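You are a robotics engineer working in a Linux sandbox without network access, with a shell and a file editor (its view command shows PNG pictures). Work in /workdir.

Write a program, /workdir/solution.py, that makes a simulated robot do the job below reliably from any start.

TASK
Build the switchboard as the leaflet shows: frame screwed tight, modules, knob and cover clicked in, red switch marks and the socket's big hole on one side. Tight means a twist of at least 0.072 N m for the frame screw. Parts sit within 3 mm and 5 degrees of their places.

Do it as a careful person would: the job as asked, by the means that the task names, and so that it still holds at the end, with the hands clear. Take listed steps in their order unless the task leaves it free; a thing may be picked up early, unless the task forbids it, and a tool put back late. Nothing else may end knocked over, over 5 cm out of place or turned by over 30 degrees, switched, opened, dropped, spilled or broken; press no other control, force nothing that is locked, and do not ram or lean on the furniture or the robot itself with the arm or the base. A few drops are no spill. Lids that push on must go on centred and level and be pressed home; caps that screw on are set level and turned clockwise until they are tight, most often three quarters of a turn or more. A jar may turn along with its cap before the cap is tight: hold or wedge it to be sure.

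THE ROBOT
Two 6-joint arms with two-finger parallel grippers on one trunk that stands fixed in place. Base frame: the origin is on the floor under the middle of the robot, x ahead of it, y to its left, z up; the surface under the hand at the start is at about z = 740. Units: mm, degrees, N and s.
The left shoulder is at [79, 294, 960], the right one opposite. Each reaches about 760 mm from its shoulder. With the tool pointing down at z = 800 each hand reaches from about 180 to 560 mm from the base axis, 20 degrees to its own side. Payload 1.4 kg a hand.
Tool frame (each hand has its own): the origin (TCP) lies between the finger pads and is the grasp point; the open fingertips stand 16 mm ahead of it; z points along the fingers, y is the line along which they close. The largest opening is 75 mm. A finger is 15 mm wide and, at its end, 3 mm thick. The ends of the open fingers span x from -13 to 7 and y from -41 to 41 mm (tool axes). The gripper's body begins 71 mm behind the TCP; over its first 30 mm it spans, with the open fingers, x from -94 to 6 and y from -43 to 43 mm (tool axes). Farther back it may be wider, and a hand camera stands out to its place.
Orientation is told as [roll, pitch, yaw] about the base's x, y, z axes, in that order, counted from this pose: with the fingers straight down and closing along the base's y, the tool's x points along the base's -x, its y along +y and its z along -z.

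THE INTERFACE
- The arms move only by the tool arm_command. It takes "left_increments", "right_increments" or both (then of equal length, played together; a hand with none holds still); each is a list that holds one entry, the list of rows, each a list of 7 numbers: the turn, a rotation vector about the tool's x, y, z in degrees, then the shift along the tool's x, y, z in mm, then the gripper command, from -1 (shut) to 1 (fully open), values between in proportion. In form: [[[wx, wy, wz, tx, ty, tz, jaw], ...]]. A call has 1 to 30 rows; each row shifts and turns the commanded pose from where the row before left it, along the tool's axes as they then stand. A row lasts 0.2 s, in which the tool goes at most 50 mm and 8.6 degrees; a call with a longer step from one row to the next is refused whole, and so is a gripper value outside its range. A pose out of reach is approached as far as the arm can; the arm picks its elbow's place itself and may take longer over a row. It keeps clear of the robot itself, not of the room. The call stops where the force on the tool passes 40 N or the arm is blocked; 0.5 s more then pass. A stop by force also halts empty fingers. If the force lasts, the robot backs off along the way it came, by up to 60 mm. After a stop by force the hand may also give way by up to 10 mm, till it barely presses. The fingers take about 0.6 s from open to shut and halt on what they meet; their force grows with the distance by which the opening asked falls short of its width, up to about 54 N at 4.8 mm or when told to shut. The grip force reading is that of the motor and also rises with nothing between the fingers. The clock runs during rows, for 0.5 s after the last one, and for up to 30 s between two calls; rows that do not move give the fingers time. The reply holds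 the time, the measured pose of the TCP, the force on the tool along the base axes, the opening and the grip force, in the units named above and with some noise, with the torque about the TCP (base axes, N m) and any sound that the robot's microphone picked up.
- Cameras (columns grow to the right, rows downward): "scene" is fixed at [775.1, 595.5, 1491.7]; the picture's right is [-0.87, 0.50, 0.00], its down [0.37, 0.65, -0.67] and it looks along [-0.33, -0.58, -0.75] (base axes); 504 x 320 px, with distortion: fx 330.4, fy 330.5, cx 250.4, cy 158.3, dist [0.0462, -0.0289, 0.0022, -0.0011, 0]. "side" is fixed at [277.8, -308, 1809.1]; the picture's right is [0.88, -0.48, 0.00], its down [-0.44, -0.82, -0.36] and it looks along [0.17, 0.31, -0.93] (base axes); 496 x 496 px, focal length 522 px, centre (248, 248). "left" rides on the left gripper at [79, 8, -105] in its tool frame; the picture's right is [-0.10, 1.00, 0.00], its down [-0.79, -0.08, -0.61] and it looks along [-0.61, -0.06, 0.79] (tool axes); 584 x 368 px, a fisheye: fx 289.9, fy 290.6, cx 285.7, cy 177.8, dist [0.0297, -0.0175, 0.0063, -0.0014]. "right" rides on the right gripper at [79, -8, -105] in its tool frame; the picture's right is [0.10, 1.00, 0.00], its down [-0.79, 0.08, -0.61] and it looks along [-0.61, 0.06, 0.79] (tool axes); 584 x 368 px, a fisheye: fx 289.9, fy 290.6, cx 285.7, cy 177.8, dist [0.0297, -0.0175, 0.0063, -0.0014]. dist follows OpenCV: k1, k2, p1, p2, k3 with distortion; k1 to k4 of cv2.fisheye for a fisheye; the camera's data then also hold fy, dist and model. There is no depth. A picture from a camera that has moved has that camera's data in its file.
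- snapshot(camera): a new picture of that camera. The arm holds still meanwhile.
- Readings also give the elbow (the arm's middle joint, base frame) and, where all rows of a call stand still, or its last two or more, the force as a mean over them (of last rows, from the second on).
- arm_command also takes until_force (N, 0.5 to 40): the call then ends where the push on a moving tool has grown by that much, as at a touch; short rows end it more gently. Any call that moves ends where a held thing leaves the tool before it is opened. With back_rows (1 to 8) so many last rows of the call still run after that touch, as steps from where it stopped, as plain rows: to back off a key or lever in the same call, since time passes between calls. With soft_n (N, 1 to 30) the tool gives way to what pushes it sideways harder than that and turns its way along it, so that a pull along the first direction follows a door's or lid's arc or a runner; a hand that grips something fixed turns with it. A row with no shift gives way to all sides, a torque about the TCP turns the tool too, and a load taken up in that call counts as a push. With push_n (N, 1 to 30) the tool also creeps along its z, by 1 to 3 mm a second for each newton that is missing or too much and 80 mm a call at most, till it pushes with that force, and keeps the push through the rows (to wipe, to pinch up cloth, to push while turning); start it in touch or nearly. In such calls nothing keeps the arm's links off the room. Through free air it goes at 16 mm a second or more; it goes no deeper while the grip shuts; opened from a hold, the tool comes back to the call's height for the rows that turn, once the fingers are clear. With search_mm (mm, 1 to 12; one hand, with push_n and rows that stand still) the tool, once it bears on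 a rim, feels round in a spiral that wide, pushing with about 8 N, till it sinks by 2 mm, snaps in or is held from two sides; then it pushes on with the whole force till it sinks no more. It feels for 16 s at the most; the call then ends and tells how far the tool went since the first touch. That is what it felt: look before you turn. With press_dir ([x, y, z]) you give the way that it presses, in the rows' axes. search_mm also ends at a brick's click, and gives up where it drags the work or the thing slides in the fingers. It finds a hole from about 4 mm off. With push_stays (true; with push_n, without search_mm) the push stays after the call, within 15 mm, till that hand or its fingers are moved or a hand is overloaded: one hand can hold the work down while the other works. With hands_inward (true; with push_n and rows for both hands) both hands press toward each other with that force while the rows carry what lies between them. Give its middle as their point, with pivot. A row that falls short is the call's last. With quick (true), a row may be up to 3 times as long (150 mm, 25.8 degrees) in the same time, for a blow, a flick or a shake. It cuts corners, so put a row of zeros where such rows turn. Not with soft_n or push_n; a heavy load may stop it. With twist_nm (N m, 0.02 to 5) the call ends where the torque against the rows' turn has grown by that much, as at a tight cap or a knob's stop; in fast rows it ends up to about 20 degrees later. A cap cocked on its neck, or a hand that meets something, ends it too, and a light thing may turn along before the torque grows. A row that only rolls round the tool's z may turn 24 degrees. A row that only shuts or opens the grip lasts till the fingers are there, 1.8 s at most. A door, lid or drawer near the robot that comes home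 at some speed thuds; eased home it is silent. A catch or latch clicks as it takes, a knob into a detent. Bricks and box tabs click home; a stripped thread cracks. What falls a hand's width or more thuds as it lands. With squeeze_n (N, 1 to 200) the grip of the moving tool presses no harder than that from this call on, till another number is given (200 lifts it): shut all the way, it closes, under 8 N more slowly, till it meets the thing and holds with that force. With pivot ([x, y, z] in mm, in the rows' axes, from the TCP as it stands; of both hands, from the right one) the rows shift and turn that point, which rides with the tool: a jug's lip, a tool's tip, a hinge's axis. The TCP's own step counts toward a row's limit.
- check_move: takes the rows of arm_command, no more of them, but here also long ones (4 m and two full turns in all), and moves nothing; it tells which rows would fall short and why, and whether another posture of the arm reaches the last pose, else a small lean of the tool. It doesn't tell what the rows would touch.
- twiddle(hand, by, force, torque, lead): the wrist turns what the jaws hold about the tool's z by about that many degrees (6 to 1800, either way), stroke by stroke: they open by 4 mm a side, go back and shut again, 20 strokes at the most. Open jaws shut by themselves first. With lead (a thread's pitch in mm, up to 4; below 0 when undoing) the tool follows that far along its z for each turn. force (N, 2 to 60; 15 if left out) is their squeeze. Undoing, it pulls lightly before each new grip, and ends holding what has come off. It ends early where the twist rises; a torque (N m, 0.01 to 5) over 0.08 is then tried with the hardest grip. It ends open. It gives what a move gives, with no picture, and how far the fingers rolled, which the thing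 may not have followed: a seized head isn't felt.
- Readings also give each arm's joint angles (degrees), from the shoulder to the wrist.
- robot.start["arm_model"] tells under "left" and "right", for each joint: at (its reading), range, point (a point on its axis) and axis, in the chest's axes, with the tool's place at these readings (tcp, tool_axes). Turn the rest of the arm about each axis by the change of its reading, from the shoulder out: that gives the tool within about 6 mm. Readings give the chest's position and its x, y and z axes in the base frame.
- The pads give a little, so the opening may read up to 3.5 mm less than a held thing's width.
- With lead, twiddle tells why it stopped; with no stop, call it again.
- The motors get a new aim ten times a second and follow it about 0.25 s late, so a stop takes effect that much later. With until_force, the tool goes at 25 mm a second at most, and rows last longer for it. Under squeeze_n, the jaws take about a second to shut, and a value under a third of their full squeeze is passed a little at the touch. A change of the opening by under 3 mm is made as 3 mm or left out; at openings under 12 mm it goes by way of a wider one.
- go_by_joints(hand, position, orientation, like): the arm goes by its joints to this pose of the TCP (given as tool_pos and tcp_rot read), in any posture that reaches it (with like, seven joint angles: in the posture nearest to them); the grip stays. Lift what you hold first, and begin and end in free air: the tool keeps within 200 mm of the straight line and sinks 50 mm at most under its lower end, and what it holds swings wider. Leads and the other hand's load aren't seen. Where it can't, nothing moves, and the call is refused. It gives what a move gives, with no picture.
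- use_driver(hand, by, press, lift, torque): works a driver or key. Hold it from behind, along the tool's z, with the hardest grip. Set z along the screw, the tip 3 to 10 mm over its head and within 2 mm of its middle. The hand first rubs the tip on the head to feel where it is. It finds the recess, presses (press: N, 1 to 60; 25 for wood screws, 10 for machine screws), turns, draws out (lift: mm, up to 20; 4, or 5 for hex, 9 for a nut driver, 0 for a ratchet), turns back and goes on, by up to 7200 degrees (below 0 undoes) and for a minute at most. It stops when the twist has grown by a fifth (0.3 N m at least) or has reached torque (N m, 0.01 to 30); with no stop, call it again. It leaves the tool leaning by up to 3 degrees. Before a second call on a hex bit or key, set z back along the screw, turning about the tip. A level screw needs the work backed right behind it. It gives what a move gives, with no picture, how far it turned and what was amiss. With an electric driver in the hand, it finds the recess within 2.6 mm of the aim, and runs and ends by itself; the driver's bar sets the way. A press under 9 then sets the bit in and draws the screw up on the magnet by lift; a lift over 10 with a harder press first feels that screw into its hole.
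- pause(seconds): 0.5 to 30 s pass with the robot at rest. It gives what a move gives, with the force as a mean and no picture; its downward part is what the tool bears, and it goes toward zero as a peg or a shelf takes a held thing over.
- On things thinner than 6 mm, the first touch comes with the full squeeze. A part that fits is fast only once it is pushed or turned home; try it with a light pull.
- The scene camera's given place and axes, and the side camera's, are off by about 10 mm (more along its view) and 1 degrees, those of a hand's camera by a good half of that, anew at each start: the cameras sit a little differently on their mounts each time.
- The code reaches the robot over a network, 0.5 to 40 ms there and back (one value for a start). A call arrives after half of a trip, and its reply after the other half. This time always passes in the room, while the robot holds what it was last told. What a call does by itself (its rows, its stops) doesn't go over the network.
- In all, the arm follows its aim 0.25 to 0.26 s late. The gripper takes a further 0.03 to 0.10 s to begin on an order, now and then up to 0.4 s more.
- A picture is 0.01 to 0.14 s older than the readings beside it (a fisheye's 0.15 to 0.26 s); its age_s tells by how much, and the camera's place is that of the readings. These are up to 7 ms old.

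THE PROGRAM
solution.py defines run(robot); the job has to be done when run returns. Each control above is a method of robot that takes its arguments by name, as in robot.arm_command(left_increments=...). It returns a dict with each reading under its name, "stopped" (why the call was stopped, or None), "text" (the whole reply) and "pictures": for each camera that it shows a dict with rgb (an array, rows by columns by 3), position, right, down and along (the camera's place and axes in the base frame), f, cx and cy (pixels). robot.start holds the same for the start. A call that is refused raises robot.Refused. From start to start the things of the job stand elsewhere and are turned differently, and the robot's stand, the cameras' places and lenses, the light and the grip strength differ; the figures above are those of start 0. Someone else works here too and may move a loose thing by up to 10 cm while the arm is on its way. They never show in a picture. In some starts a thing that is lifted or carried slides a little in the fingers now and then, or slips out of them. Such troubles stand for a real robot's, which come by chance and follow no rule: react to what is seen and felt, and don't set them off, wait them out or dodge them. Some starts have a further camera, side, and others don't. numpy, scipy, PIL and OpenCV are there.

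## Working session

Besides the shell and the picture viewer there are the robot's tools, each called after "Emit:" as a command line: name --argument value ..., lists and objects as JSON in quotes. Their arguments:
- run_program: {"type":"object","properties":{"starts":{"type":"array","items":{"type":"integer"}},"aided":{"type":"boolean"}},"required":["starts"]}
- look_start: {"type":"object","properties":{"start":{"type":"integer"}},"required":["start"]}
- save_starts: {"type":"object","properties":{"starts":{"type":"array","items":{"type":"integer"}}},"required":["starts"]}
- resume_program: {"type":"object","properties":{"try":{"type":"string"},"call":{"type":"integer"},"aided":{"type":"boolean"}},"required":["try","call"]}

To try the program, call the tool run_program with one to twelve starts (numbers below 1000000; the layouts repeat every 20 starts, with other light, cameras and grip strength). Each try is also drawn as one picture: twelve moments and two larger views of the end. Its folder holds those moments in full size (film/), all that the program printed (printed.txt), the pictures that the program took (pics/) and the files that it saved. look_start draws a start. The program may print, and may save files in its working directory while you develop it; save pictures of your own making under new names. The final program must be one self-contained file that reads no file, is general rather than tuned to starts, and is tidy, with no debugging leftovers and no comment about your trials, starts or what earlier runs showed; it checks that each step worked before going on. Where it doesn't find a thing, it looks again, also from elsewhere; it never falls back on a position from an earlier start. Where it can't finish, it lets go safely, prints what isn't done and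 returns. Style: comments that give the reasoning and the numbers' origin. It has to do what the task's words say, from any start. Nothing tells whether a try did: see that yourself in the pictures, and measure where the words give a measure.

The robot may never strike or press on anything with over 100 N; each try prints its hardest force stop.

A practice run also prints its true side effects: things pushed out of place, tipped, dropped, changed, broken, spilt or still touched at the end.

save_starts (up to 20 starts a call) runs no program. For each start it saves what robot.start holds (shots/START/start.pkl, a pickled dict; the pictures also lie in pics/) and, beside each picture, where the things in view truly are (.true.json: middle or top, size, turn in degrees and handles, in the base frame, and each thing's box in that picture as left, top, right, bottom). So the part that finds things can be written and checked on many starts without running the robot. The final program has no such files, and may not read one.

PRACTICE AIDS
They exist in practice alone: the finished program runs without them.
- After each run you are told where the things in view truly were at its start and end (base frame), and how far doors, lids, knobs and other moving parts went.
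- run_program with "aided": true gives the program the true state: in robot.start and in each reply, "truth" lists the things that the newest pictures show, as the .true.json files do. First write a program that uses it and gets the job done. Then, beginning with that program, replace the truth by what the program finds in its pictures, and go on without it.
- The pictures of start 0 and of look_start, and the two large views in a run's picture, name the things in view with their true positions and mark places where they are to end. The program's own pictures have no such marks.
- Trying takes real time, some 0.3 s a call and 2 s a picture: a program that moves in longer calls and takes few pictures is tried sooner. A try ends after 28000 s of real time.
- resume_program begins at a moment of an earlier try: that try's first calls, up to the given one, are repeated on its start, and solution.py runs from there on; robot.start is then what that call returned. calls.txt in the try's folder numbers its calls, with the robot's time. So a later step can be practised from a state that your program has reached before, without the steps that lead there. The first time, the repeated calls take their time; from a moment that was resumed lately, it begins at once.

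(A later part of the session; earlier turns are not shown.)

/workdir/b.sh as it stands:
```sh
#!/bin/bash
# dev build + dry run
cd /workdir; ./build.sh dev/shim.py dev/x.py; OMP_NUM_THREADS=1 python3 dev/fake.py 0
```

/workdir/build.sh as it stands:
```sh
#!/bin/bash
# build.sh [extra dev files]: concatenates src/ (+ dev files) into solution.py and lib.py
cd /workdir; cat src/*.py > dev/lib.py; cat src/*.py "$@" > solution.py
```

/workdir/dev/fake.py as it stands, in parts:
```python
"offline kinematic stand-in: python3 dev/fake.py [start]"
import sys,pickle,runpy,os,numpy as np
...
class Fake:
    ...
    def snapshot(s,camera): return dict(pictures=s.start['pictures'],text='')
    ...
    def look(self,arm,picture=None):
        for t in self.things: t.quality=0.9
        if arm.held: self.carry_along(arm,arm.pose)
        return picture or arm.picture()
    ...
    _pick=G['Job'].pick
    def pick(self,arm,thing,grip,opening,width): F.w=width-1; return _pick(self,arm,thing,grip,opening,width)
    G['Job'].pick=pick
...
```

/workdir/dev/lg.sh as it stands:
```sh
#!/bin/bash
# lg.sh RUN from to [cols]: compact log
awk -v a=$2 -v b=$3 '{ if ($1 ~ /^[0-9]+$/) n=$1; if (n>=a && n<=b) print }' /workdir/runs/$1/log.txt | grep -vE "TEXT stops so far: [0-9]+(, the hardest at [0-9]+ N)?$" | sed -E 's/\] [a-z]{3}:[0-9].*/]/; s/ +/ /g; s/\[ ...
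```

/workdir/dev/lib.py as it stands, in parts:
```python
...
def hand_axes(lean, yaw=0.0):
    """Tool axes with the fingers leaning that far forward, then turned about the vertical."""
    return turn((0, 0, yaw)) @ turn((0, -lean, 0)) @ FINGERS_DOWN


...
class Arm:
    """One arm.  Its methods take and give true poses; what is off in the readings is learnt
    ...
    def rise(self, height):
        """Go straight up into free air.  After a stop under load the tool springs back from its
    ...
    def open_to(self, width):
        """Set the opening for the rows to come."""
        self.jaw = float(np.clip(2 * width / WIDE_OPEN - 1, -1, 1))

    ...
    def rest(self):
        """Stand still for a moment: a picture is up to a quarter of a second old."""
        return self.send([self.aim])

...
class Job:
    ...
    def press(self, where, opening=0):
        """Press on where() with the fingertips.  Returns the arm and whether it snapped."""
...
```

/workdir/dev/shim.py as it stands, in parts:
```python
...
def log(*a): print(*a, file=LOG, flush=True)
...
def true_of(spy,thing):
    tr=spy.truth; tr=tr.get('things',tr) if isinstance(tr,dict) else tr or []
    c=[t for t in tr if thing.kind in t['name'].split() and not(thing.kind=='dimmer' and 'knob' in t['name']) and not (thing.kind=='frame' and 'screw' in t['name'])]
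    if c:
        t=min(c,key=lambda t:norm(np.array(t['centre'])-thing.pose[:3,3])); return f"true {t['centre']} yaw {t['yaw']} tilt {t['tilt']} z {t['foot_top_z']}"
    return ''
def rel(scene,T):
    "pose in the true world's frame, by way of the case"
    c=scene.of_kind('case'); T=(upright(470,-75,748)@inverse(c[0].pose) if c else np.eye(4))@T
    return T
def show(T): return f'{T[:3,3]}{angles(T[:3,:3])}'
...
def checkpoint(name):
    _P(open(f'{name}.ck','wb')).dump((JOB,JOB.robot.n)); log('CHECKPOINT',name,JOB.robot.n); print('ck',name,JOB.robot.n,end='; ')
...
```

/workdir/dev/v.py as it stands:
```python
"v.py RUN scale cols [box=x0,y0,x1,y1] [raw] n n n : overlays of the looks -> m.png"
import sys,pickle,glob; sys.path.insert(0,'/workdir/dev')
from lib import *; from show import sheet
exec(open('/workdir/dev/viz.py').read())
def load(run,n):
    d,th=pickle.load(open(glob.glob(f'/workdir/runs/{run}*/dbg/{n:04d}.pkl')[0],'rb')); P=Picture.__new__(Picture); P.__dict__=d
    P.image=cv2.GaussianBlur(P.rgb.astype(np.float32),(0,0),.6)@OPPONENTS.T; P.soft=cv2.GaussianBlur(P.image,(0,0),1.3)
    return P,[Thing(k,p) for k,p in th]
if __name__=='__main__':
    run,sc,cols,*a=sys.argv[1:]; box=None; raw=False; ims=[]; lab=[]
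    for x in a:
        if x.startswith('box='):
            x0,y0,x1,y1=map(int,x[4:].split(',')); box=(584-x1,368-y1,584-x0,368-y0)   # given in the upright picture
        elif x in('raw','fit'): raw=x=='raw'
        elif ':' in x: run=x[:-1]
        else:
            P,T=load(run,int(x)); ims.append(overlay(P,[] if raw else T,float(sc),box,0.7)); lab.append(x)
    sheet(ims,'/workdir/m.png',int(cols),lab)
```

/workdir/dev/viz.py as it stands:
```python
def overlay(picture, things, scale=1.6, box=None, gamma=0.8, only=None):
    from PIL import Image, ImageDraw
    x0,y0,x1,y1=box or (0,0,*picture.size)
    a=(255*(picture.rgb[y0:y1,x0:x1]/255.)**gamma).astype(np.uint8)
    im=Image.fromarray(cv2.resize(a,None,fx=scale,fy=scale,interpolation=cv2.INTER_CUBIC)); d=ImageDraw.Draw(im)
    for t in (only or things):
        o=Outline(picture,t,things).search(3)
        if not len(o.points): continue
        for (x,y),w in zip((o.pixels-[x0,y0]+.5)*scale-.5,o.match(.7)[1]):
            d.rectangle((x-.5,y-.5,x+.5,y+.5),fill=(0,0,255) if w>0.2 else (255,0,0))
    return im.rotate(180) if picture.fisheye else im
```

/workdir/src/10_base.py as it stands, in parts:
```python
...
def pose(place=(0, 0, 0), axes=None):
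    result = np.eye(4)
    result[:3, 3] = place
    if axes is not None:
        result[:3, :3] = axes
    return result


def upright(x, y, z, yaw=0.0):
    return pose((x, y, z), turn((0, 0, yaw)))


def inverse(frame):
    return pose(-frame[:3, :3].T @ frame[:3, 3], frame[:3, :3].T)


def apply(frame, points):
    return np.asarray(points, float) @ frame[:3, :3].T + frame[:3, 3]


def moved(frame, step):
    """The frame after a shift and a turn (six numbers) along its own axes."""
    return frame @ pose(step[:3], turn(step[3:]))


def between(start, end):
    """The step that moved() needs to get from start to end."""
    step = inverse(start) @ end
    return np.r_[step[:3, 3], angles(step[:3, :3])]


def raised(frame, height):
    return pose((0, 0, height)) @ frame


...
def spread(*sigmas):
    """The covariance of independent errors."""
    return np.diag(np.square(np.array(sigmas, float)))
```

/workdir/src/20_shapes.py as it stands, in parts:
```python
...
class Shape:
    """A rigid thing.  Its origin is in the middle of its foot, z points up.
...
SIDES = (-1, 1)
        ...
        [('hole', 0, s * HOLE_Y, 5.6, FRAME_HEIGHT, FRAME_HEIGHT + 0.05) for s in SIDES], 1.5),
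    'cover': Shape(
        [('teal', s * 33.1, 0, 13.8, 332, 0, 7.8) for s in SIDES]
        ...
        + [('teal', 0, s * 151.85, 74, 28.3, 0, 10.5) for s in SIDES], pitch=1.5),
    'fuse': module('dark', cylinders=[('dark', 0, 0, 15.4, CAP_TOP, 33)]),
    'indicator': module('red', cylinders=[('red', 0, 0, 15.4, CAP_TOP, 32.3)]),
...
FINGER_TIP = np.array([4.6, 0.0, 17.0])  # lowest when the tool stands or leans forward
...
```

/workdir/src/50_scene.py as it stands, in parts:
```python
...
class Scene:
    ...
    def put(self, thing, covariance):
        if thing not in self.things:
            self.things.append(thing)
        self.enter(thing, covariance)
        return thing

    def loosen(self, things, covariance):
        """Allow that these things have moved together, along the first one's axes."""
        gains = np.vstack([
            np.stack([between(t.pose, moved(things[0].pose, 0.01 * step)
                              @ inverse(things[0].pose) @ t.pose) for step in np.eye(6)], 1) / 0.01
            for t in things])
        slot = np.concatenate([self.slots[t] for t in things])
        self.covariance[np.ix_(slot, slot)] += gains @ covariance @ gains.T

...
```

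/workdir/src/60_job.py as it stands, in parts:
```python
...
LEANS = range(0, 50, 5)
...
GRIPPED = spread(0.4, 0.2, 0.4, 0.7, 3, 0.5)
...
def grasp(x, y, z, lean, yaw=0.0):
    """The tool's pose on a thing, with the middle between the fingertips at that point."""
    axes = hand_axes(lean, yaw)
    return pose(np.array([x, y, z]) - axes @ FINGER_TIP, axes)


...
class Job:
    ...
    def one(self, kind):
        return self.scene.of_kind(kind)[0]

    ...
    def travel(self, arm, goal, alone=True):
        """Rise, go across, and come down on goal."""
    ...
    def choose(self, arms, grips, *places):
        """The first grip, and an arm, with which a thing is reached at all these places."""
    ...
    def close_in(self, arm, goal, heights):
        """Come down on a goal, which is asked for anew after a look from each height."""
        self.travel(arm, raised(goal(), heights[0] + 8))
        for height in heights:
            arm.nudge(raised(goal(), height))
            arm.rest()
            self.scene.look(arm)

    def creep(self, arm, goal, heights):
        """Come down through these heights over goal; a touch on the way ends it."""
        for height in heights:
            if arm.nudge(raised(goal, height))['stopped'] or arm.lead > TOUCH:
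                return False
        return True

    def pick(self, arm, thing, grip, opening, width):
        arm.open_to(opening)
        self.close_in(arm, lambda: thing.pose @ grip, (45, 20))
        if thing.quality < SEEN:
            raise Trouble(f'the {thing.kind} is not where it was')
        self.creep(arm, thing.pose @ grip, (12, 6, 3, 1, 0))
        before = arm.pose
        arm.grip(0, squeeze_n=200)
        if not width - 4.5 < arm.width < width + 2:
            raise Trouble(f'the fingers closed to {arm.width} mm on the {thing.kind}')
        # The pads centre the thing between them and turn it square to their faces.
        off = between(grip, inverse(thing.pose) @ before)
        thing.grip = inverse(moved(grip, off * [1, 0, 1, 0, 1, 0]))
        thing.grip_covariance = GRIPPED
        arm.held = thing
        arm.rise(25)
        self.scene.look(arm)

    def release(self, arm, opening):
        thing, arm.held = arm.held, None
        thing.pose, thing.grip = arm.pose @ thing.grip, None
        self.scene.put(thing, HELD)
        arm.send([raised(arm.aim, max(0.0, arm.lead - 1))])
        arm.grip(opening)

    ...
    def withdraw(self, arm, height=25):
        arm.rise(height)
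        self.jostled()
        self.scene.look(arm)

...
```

View /workdir/m.png

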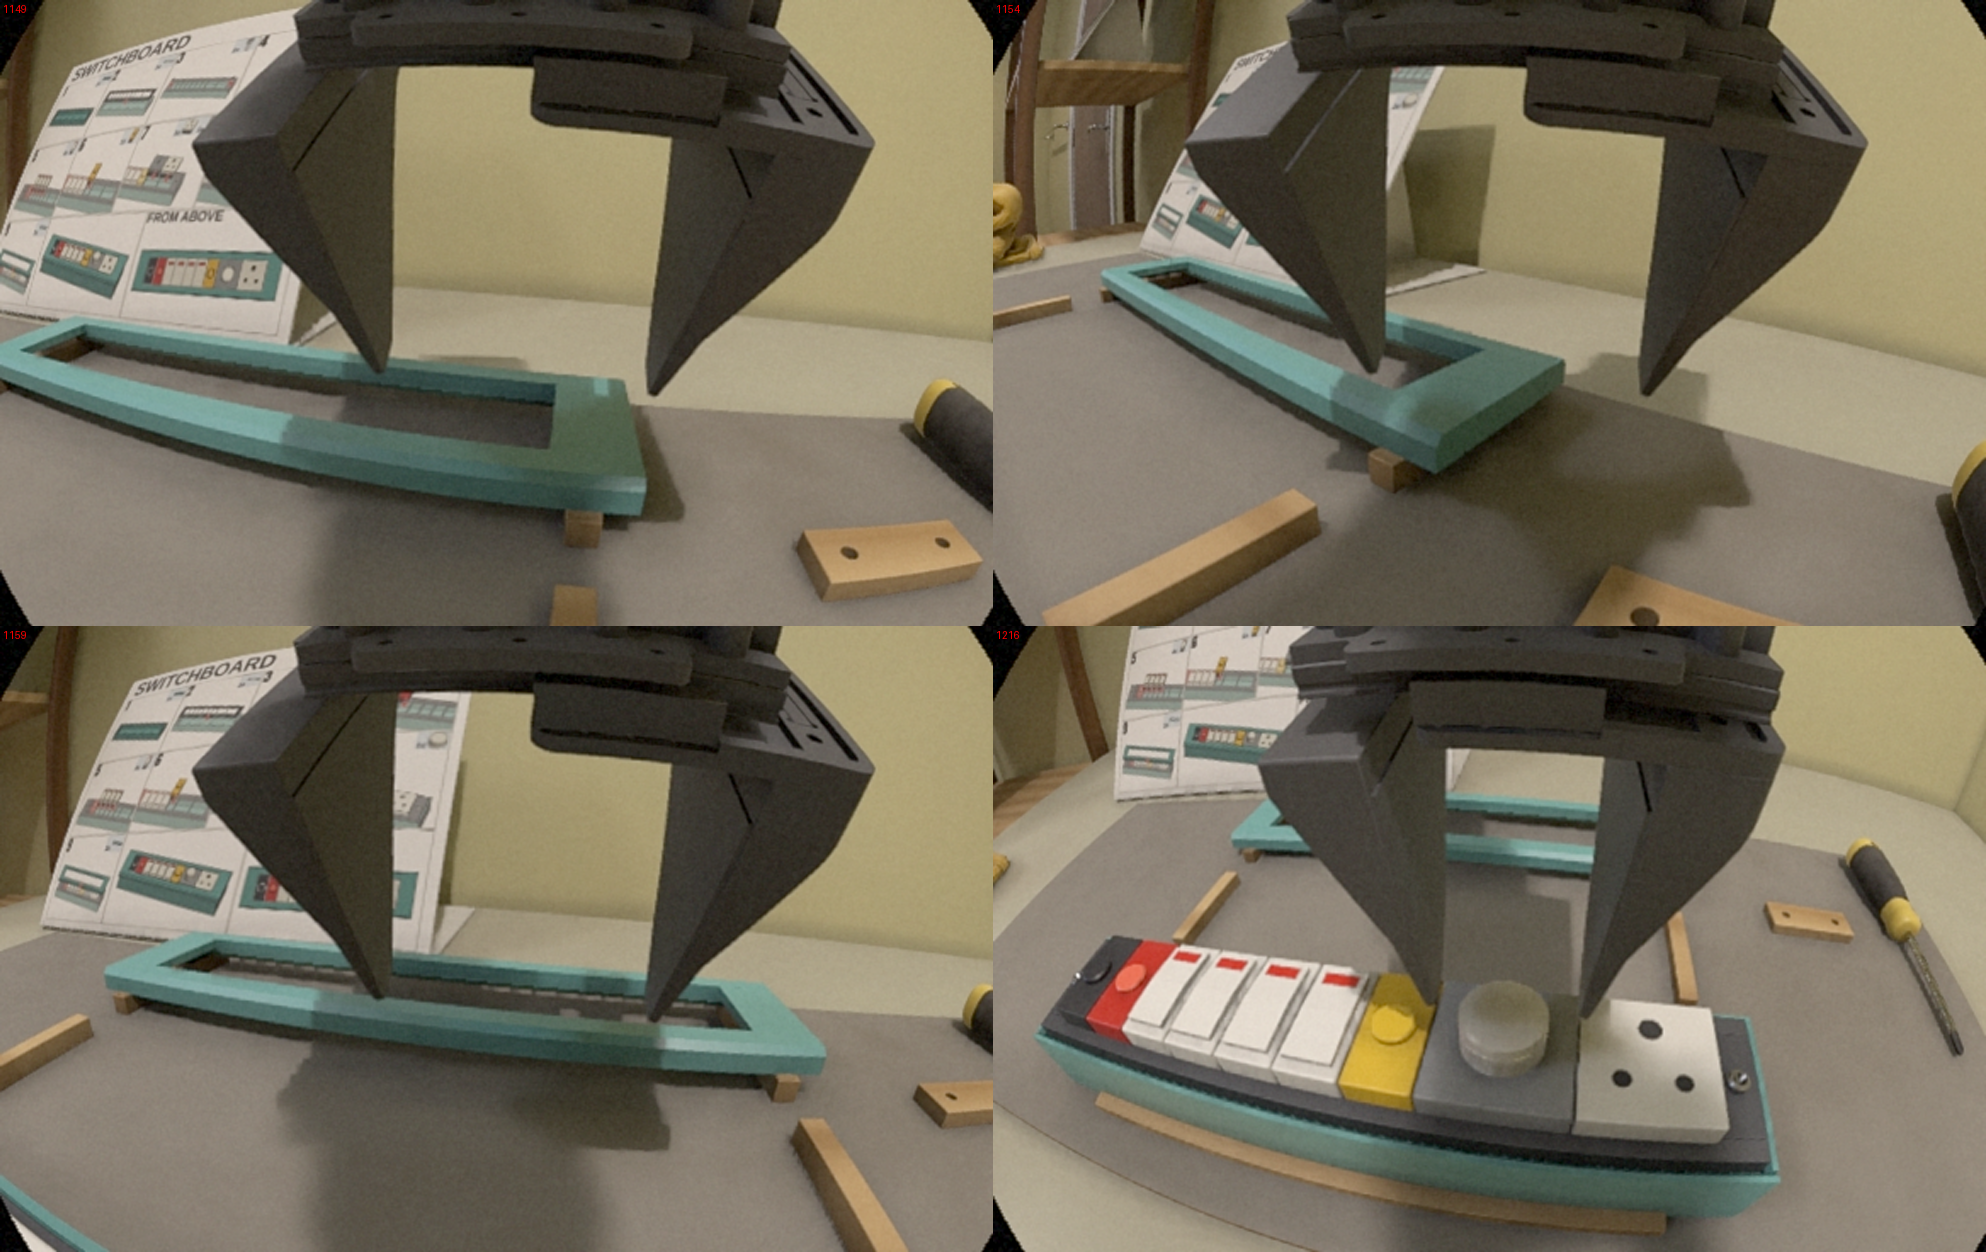

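```bash
cd /workdir
python3 - <<'EOF'
p='src/10_base.py'; s=open(p).read()
s=s.replace('''def raised(frame''','''def carried(frame, other):
    """The matrix that takes a small step of frame to the step of another that is fixed to it."""
    return np.stack([between(other, moved(frame, 0.01 * step) @ inverse(frame) @ other)
                     for step in np.eye(6)], 1) / 0.01


def raised(frame''')
open(p,'w').write(s)
p='src/50_scene.py'; s=open(p).read()
a=s.index("        gains = np.vstack([\n            np.stack([between(t.pose"); b=s.index("        slot = np.concatenate([self.slots[t] for t in things])")
s=s[:a]+"        gains = np.vstack([carried(things[0].pose, thing.pose) for thing in things])\n"+s[b:]
open(p,'w').write(s)
p='src/20_shapes.py'; s=open(p).read()
a=s.index("    'cover': Shape("); b=s.index("    'fuse': module")
s=s[:a]+"""    'cover': Shape(  # a plate with a window, on a skirt
        [('teal', s * 38, 0, 4, 332, 0, 7.8) for s in SIDES]
        + [('teal', 0, s * 164, 79, 4, 0, 7.8) for s in SIDES]
        + [('teal', s * 31.6, 0, 10.8, 332, 7.5, COVER_TOP) for s in SIDES]
        + [('teal', 0, s * COVER_END, 74, 28.3, 7.5, COVER_TOP) for s in SIDES], pitch=1.5),
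"""+s[b:]
s=s.replace("RIBS = ","COVER_TOP, COVER_END = 10.7, 151.85  # the middle of the strips at the window's ends\nRIBS = ")
open(p,'w').write(s)
p='src/60_job.py'; s=open(p).read()
s=s.replace("def pick(self, arm, thing, grip, opening, width):","def pick(self, arm, thing, grip, opening, width, play=GRIPPED):")
s=s.replace("""        off = between(grip, inverse(thing.pose) @ before)
        thing.grip = inverse(moved(grip, off * [1, 0, 1, 0, 1, 0]))
        thing.grip_covariance = GRIPPED
""","""        off = between(grip, inverse(thing.pose) @ before)
        thing.grip = inverse(moved(grip, off * [1, 0, 1, 0, 1, 0]))
        lever = carried(pose(apply(grip, FINGER_TIP)), np.eye(4))
        thing.grip_covariance = lever @ play @ lever.T
""")
open(p,'w').write(s)
p='dev/fake.py'; s=open(p).read()
s=s.replace("def pick(self,arm,thing,grip,opening,width): F.w=width-1; return _pick(self,arm,thing,grip,opening,width)","def pick(self,arm,thing,grip,opening,width,*a,**k): F.w=width-1; return _pick(self,arm,thing,grip,opening,width,*a,**k)")
open(p,'w').write(s)
EOF
cat > dev/x.py <<'EOF'
RESUME='025_start2/knob.ck'
def steps(job):
    self=job; cover,case=job.one('cover'),job.one('case')
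    def place(): return self.one('frame').pose @ upright(0,0,6)
    arm,grip=job.choose([job.right],[grasp(-12,-COVER_END,2.5,lean) for lean in LEANS],cover.pose,raised(place(),12))
    log('GRIP',show(grip))
    job.pick(arm,cover,grip,44,28.3,spread(.4,.3,.4,3,3,1))
    checkpoint('c1')
    def goal(): return place() @ inverse(cover.grip)
    arm.rise(20); job.scene.look(arm)
    job.close_in(arm,goal,(45,30))
    L=job.left; L.open_to(75); job.travel(L,pose((450,110,900),hand_axes(5)),alone=False); L.rest(); job.scene.look(L); log('cover',true_of(job.robot,cover),show(rel(job.scene,cover.pose)))
    checkpoint('c2')
    for hs in ((24,20),(17,15),(13,12),(11,10)):
        ok=job.creep(arm,goal(),hs); arm.rest(); job.scene.look(arm); job.scene.look(L)
        if not ok: break
    checkpoint('c3')
    job.release(arm,34); cover.pose=raised(place(),3); job.scene.put(cover,spread(2,2,4,1.5,4,1))
    job.withdraw(arm); job.scene.look(L); log('cover',true_of(job.robot,cover),show(rel(job.scene,cover.pose)))
    checkpoint('c4')
EOF
./b.sh | tail -5;  grep -E "GRIP|CHECK|TROUBLE|KNOB" /tmp/log.txt
```

```text
ck c1 1233; ck c2 1247; ck c3 1267; ck c4 1273; real 1 s
fake ok
GRIP [ -19.4 -151.8   18.5][  0. 140.   0.]
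CHECKPOINT c1 1233
CHECKPOINT c2 1247
CHECKPOINT c3 1267
CHECKPOINT c4 1273
```

Emit:
resume_program --try "025_start2" --call 1216 --aided true

```text
start 2: the program ran to its end; ended at 1584 s after 57 calls; force stops 0; side effects: none; picture: runs/026_start2/film.png
truly, at the start (base frame, mm): module frame middle [575.0, -75.0, 763.0], turned -90.0 degrees; fuse module middle [460.0, 145.0, 765.0], turned -90.0 degrees; indicator module middle [460.0, 265.0, 765.0], turned -90.0 degrees; switch module middle [550.0, 145.0, 765.0], turned -90.0 degrees; switch module middle [550.0, 205.0, 765.0], turned -90.0 degrees; switch module middle [550.0, 265.0, 765.0], turned -90.0 degrees; switch module middle [640.0, 205.0, 765.0], turned -90.0 degrees; bell module middle [460.0, 205.0, 765.0], turned -90.0 degrees; dimmer module middle [460.0, -310.0, 768.0], turned -90.0 degrees; socket module middle [460.0, -395.0, 763.0], turned -90.0 degrees; dimmer knob middle [545.0, -310.0, 756.0], turned -90.0 degrees; cover plate middle [680.0, -75.0, 763.0], turned -90.0 degrees; yellow t-shirt middle [549.0, 492.0, 772.0], its own corners (two of the hem, then the upper outer ends) [[545.0, 571.0, 741.0], [553.0, 499.0, 741.0], [451.0, 443.0, 741.0], [626.0, 547.0, 741.0]], the middle of its top edge [526.0, 408.0, 745.0], 20% lying open
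truly, at the end (base frame, mm): module frame middle [471.0, -75.0, 787.0], turned -90.0 degrees; fuse module middle [470.0, 50.0, 789.0], turned -90.0 degrees; indicator module middle [470.0, 25.0, 789.0], turned -90.0 degrees; switch module middle [471.0, 0.0, 789.0], turned -90.0 degrees; switch module middle [471.0, -25.0, 789.0], turned -90.0 degrees; switch module middle [471.0, -75.0, 789.0], turned -90.0 degrees; switch module middle [471.0, -50.0, 789.0], turned -90.0 degrees; bell module middle [471.0, -100.0, 789.0], turned -90.0 degrees; dimmer module middle [471.0, -138.0, 793.0], turned -90.0 degrees; socket module middle [470.0, -188.0, 788.0], turned -90.0 degrees; dimmer knob middle [471.0, -138.0, 811.0], turned -90.0 degrees; cover plate middle [471.0, -75.0, 799.0], turned -90.0 degrees; switchboard case middle [470.0, -75.0, 768.0], turned -90.0 degrees; switchboard board middle [570.0, -75.0, 749.0], turned -90.0 degrees; cross screwdriver middle [620.0, -410.0, 763.0], turned -180.0 degrees; yellow t-shirt middle [549.0, 492.0, 772.0], its own corners (two of the hem, then the upper outer ends) [[545.0, 571.0, 741.0], [553.0, 499.0, 741.0], [451.0, 443.0, 741.0], [626.0, 547.0, 741.0]], the middle of its top edge [526.0, 408.0, 745.0], 20% lying open
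ck c1 1233; ck c2 1247; ck c3 1267; ck c4 1273; real 69 s
```

```bash
cd /workdir && dev/lg.sh 026_start2 1217 1273 190; python3 dev/v.py 026_start2 1.65 2 fit 1233 1247 1266 1267 1272 1273
```

```text
1217 r 7 [666.3 -225.3 823.] lag [2. -1.8 -3.1] F [-13.9 -1.6 0.2] w 43.9 
1218 r 1 [668.2 -226.6 817.8] lag [0.1 -0.5 -4.6] F [-0.5 -0.5 1.6] w 43.9 
1219 r 3 [667.4 -226.4 803.2] lag [0.9 -1.2 -2.9] F [-9.2 -1.4 -0.1] w 43.9 miss [-0.8 0.7 -1.7]
1220 r 1 [667.5 -226.4 803.5] lag [0.8 -1.2 -3.2] F [-3.8 -0.1 0.7] w 43.9 
1221 LOOK right [0.1 0.3 -0.9 -0.1 -0.2 -0.]
1222 r 5 [669.2 -226.7 780.6] lag [-0.1 -1.6 -3.8] F [-2.7 0.4 -0.1] w 43.9 miss [0.9 0.3 0.6]
1223 r 1 [669.2 -226.7 780.7] lag [-0.1 -1.6 -3.9] F [-1.6 0.1 1.] w 43.9 
1224 LOOK right [0.2 0.3 -0. -0. -0.1 -0.]
1225 r 2 [669.4 -226.8 771.4] lag [-1.3 -1.9 -3.3] F [-10.2 -1.8 1.1] w 43.9 miss [1.1 0.3 -0.6]
1226 r 2 [669.7 -227.3 768.4] lag [-2.6 -1.7 -5.8] F [0.5 0.3 1.1] w 43.9 miss [1.4 -0.3 2.4]
1227 r 2 [667.4 -227.2 762.] lag [-1.8 -1.6 -4.8] F [5.3 0.7 -0.1] w 43.9 miss [-0.9 -0.1 -1.]
1228 r 1 [667.3 -227.8 758.6] lag [-0.9 -0.8 -2.4] F [-4.4 -1.2 2.4] w 43.9 miss [-0.9 -0.7 -2.3]
1229 r 1 [668.6 -227.2 760.8] lag [-1.4 -0.7 -3.2] F [-4.8 -0.6 1.4] w 43.9 miss [0.4 -0.1 0.8]
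1230 r 3 [669.2 -227.4 761.] lag [-1.9 -0.5 -3.4] F [3. 1.2 0.5] w 26.8 
1231 r 4 [665.5 -228.1 777.] lag [3.6 0.6 9.] F [-11.4 -1.8 -0.1] w 26.8 
1232 r 1 [665.6 -228.5 777.5] lag [3.5 1. 8.5] F [-1.5 -0.9 -1.5] w 26.8 
1233 LOOK right [0.2 -0.3 0.1 -0. 0. 0.]
 held cover 0.65 dgrip [-0.5 0.1 -0.3 0. 0.4 0.1] [676.4 -76.9 772.3][-0.4 0.4 0.1] true [677.0, -76.0, 778.0] yaw -90.0 tilt 1 z [771.0, 785.0]
CHECKPOINT c1 1233
1234 r 2 [662.3 -229.8 787.6] lag [3.1 1. 9.5] F [1.1 0.6 -2.1] w 26.8 
1235 r 1 [662.3 -229.7 787.5] lag [3.1 0.9 9.6] F [1.3 0.3 -0.7] w 26.8 
1236 LOOK right [0. 0.1 0.1 -0. -0. -0.]
 held cover 0.63 dgrip [-0.1 0. 0.1 0.1 0. 0.] [673.2 -77.7 782.4][-0.4 1.1 0.1] true [673.0, -77.0, 788.0] yaw -90.0 tilt 1 z [780.0, 796.0]
1237 r 1 [659.1 -231.5 818.2] lag [3. 1.7 8.6] F [1.5 0.8 -1.5] w 26.8 
1238 r 7 [457.8 -229.9 840.2] lag [1.4 2.5 4.4] F [3.6 1.6 -0.1] w 26.8 
1239 r 1 [457.9 -227.7 836.9] lag [2.8 2.8 4.3] F [1.9 -0.3 -1.5] w 26.8 miss [-1.6 -0.3 0.1]
1240 r 1 [457.9 -227.7 836.9] lag [2.8 2.9 4.3] F [1.4 0.2 -0.2] w 26.8 
1241 LOOK right [-1.2 -0.4 -0.4 0.1 0.1 0.]
 moved knob [0.3 0.1 -0.4 -0.2 -0.6 0.] [470.9 -137.9 803.7][0.1 -0.8 2.6] true [470.0, -138.0, 811.0] yaw -90.0 tilt 0 z [803.0, 819.0]
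 held cover 0.64 dgrip [-0. 0. 0. 0. 0. -0.] [469.3 -76.2 833.3][-0.4 0.1 0.2] true [469.0, -76.0, 839.0] yaw -90.0 tilt 0 z [832.0, 846.0]
1242 r 4 [461.9 -226.9 825.3] lag [0.5 2.4 0.8] F [0.3 -0.3 1.] w 26.8 miss [2.3 0.3 3.5]
1243 r 1 [461.8 -226.9 825.3] lag [0.6 2.5 0.8] F [-1. 0.2 0.7] w 26.8 
1244 LOOK right [-0.2 0.1 -0.2 0. -0. -0.]
 held cover 0.66 dgrip [-0.1 0. 0. 0. 0. 0.] [473.5 -74.9 822.7][0.2 -0.4 -0.2] true [473.0, -74.0, 828.0] yaw -90.0 tilt 1 z [822.0, 835.0]
1245 l 9 [439.2 113.5 878.8] lag [-1.4 -2.1 3.9] F [-9. 5.4 -1.7] w 75.0 
1246 l 1 [439.7 113. 879.2] lag [-1.9 -1.7 3.5] F [-2.7 2.3 -0.6] w 75.0 
1247 LOOK left [-0.9 1.2 1.2 0.2 0. -0.1]
cover true [473.0, -74.0, 828.0] yaw -90.0 tilt 1 z [821.0, 835.0] [473.6 -74.7 822.6][0.2 -0.4 -0.2]
CHECKPOINT c2 1247
1248 r 2 [459.3 -227.6 815.2] lag [0.8 2.8 1.2] F [0.2 1.6 3.3] w 26.8 miss [-0.3 -0.3 -0.4]
1249 r 1 [459.2 -226.7 811.6] lag [1.1 2.2 1.1] F [-0.1 -0.2 0.8] w 26.8 miss [-0.2 0.6 0.]
1250 r 1 [459.5 -226.5 811.2] lag [0.8 2.1 1.6] F [0.2 0.5 1.] w 26.8 
1251 LOOK right [-0.2 -0.3 -0. 0. 0. -0.]
 moved knob [0.1 0.2 0.2 1. -0.9 0.] [471.1 -137.8 803.7][0.4 -1.5 2.6] true [470.0, -138.0, 811.0] yaw -90.0 tilt 0 z [803.0, 819.0]
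 held cover 0.66 dgrip [-0.1 0. 0. 0. 0. -0.] [471. -74.8 807.8][0. 0.4 -0.1] true [471.0, -75.0, 813.0] yaw -90.0 tilt 0 z [808.0, 819.0]
1252 LOOK left [-0.3 0.2 0.1 0.1 0. -0.]
1253 r 1 [459. -227.5 808.6] lag [1.3 2.2 1.6] F [0.6 0.1 0.7] w 26.8 miss [-0.5 -0.1 -0.]
1254 r 1 [459.2 -226.8 806.4] lag [1.7 1.6 1.7] F [0.5 0. 0.9] w 26.8 miss [-0.4 0.6 -0.2]
1255 r 1 [459.2 -226.9 806.3] lag [1.7 1.6 1.8] F [0.7 -0.2 0.2] w 26.8 
1256 LOOK right [-0.2 -0.2 0. 0.1 0. 0.]
 held cover 0.59 dgrip [-0.1 0. 0. -0. 0. -0.] [469.8 -75. 802.3][-0.2 0.2 0.2] true [470.0, -75.0, 808.0] yaw -90.0 tilt 0 z [802.0, 814.0]
1257 LOOK left [-0. 0. -0.1 0. -0. 0.]
1258 r 1 [460.5 -227.2 805.1] lag [0.9 1.5 1.4] F [-0.5 -0.6 1.5] w 26.8 miss [0.7 0.1 0.4]
1259 r 1 [459.8 -226.3 803.4] lag [0.8 0.5 1.6] F [1.6 -0.1 0.7] w 26.8 miss [0.2 0.9 -0.2]
1260 r 1 [459.9 -226.5 803.4] lag [0.7 0.7 1.7] F [-0.5 0.2 0.4] w 26.8 
1261 LOOK right [-0. 0.4 -0.1 -0. -0. -0.1]
 held cover 0.63 dgrip [-0.1 0. 0. 0. 0. -0.] [470.1 -74. 800.9][0.4 0.1 0.2] true [470.0, -73.0, 807.0] yaw -90.0 tilt 0 z [800.0, 814.0]
1262 LOOK left [0.1 -0. -0.2 -0. -0. -0.]
1263 r 1 [459.6 -226.4 803.] lag [0.9 -0.3 1.3] F [-2.9 -1.2 0.] w 26.8 miss [-0.2 1. 0.4]
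1264 r 1 [460.6 -226.8 803.2] lag [0.2 -0.8 -0.3] F [-2.5 0.9 1.3] w 26.8 miss [0.7 0.5 1.6]
1265 r 1 [460.6 -226.9 803.2] lag [0.2 -0.7 -0.3] F [-2.4 -0.8 0.5] w 26.8 
1266 LOOK right [-0. 0.3 -0.1 -0. 0. -0.]
 held cover 0.67 dgrip [-0.1 0. 0. 0. 0. 0.] [471.3 -74.6 800.2][0.2 0.1 -0.] true [471.0, -74.0, 806.0] yaw -90.0 tilt 0 z [799.0, 812.0]
1267 LOOK left [0.1 -0.1 -0.1 -0. -0. -0.]
CHECKPOINT c3 1267
1268 r 1 [460.6 -226.7 803.3] lag [0.1 -0.7 -0.3] F [-1.5 -0.7 1.5] w 26.8 
1269 r 3 [461.3 -227.3 803.6] lag [-0.6 -0.1 -0.6] F [-1.8 -0.2 1.2] w 33.9 
1270 r 4 [460.7 -227.1 824.2] lag [0.7 -0.2 4.5] F [0.9 0.6 -2.3] w 33.9 
1271 r 1 [460.7 -227.2 824.2] lag [0.6 -0.1 4.5] F [-0.1 0.2 -1.] w 33.9 
1272 LOOK right [-0. 0.4 0.1 -0. 0. 0.]
 moved cover [-2.2 -0.2 3.3 -0.2 0.8 -0.2] [468.1 -75.6 794.3][-0.2 1. -0.2] true [471.0, -75.0, 799.0] yaw -90.0 tilt 0 z [793.0, 804.0]
1273 LOOK left [0. -0.2 0.1 -0. -0. -0.]
 moved cover [2.7 -0. -1.3 0. -0.7 -0.] [470.8 -75.5 793.][-0.2 0.3 -0.1] true [471.0, -75.0, 799.0] yaw -90.0 tilt 0 z [793.0, 804.0]
cover true [471.0, -75.0, 799.0] yaw -90.0 tilt 0 z [793.0, 804.0] [470.8 -75.5 793.][-0.2 0.3 -0.1]
CHECKPOINT c4 1273
```

View /workdir/m.png

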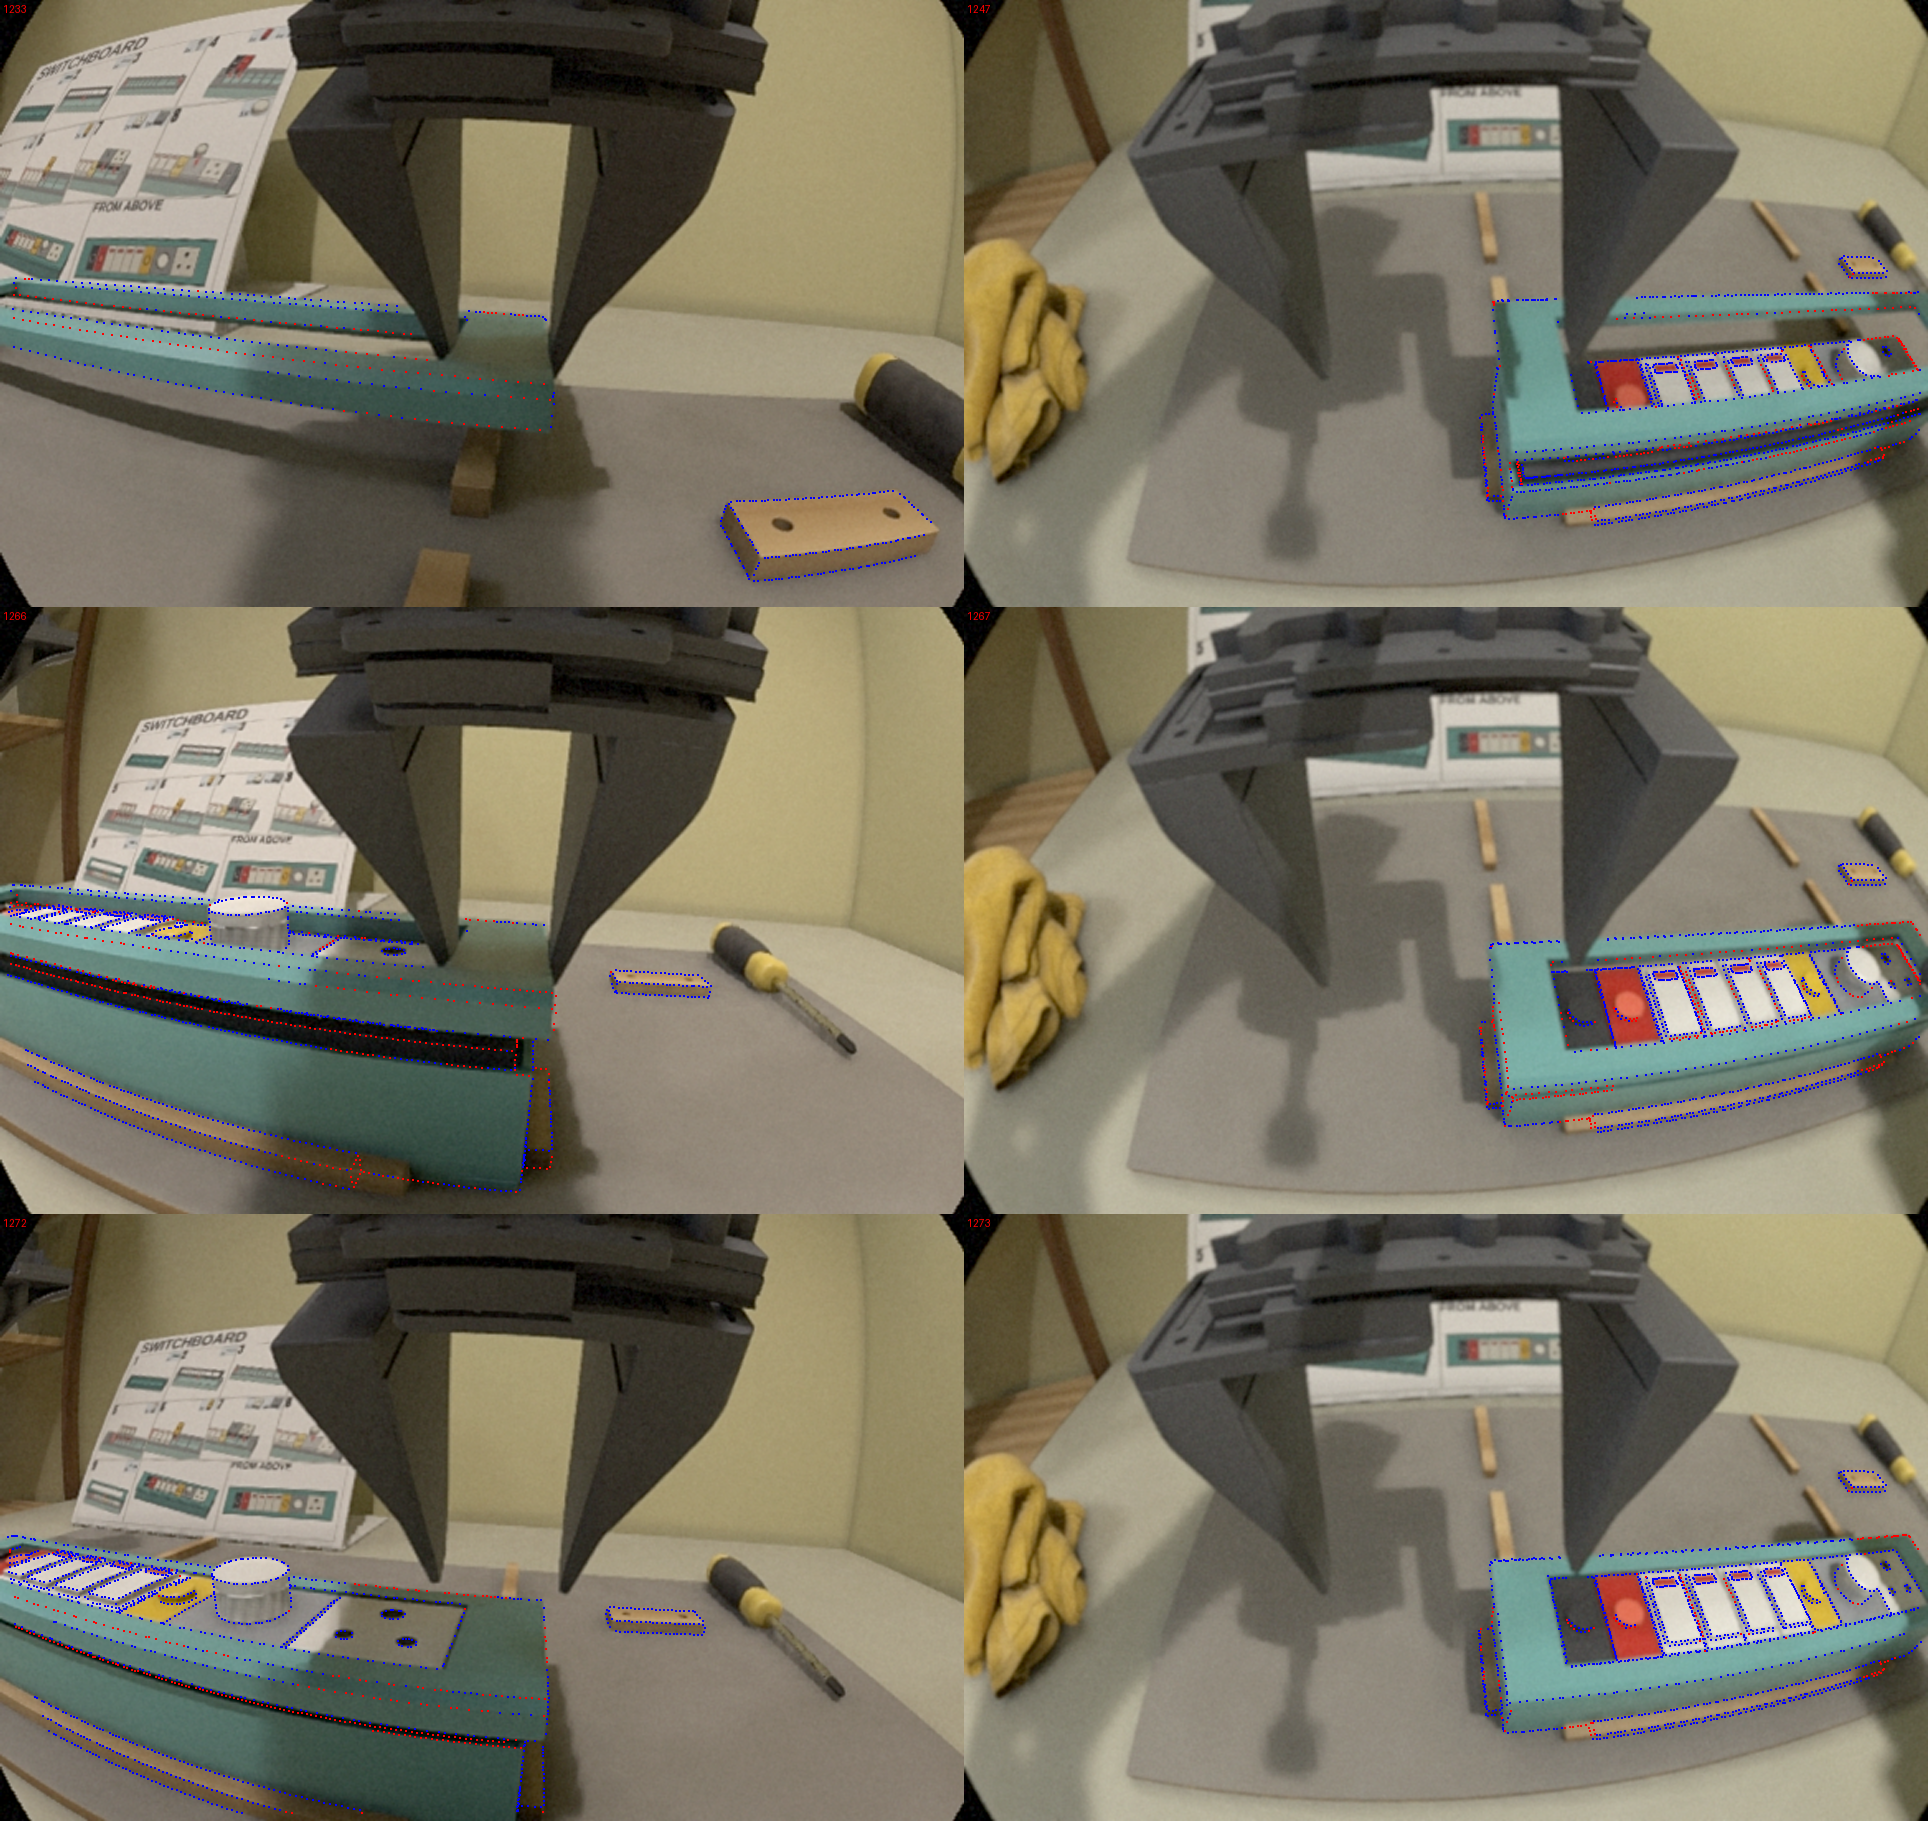

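```bash
cd /workdir && cat > dev/x.py <<'EOF'
RESUME='026_start2/c4.ck'
_s2=Arm.send
def s2(self,aims,**o):
    r=_s2(self,aims,**o)
    if self.lead>15 or 'snap' in r['text']:
        q=self.robot.snapshot(camera=self.name); log('     ',true_of(self.robot,JOB.one('cover')),q['text'][:100] if 'heard' in q['text'] else '')
    return r
Arm.send=s2
def steps(job):
    self=job; cover,case=job.one('cover'),job.one('case')
    job.built.append(cover)
    def place(): return self.one('frame').pose @ upright(0,0,6)
    for s in (-1,1):
        spot=apply(inverse(self.one('frame').pose)@cover.pose,(0,s*COVER_END,COVER_TOP))
        arm,snapped=job.press(lambda: upright(*apply(self.one('frame').pose,spot)))
        cover.pose=raised(place(),2); job.scene.put(cover,spread(.7,.7,3,1,1,.3))
        job.withdraw(arm); log('PRESS',s,snapped,true_of(job.robot,cover),show(rel(job.scene,cover.pose)))
        checkpoint(f'p{s}')
EOF
./b.sh | tail -5
```

```text
ck p-1 1288; ck p1 1303; real 0 s
fake ok
```

Emit:
resume_program --try "026_start2" --call 1273 --aided true

```text
start 2: the program ran to its end; ended at 1638 s after 63 calls; force stops 0; side effects: none; picture: runs/027_start2/film.png
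truly, at the start (base frame, mm): module frame middle [575.0, -75.0, 763.0], turned -90.0 degrees; fuse module middle [460.0, 145.0, 765.0], turned -90.0 degrees; indicator module middle [460.0, 265.0, 765.0], turned -90.0 degrees; switch module middle [550.0, 145.0, 765.0], turned -90.0 degrees; switch module middle [550.0, 205.0, 765.0], turned -90.0 degrees; switch module middle [550.0, 265.0, 765.0], turned -90.0 degrees; switch module middle [640.0, 205.0, 765.0], turned -90.0 degrees; bell module middle [460.0, 205.0, 765.0], turned -90.0 degrees; dimmer module middle [460.0, -310.0, 768.0], turned -90.0 degrees; socket module middle [460.0, -395.0, 763.0], turned -90.0 degrees; dimmer knob middle [545.0, -310.0, 756.0], turned -90.0 degrees; cover plate middle [680.0, -75.0, 763.0], turned -90.0 degrees; yellow t-shirt middle [549.0, 492.0, 772.0], its own corners (two of the hem, then the upper outer ends) [[545.0, 571.0, 741.0], [553.0, 499.0, 741.0], [451.0, 443.0, 741.0], [626.0, 547.0, 741.0]], the middle of its top edge [526.0, 408.0, 745.0], 20% lying open
truly, at the end (base frame, mm): module frame middle [471.0, -75.0, 787.0], turned -90.0 degrees; fuse module middle [471.0, 50.0, 789.0], turned -90.0 degrees; indicator module middle [471.0, 25.0, 789.0], turned -90.0 degrees; switch module middle [471.0, 0.0, 789.0], turned -90.0 degrees; switch module middle [471.0, -25.0, 789.0], turned -90.0 degrees; switch module middle [471.0, -75.0, 789.0], turned -90.0 degrees; switch module middle [471.0, -50.0, 789.0], turned -90.0 degrees; bell module middle [471.0, -100.0, 789.0], turned -90.0 degrees; dimmer module middle [471.0, -138.0, 793.0], turned -90.0 degrees; socket module middle [471.0, -188.0, 788.0], turned -90.0 degrees; dimmer knob middle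 [471.0, -138.0, 811.0], turned -90.0 degrees; cover plate middle [471.0, -75.0, 799.0], turned -90.0 degrees; switchboard case middle [470.0, -75.0, 768.0], turned -90.0 degrees; switchboard board middle [570.0, -75.0, 749.0], turned -90.0 degrees; cross screwdriver middle [620.0, -410.0, 763.0], turned -180.0 degrees; switchboard leaflet middle [861.0, 163.0, 873.0], turned -88.0 degrees
ck p-1 1306; ck p1 1336; real 105 s
```

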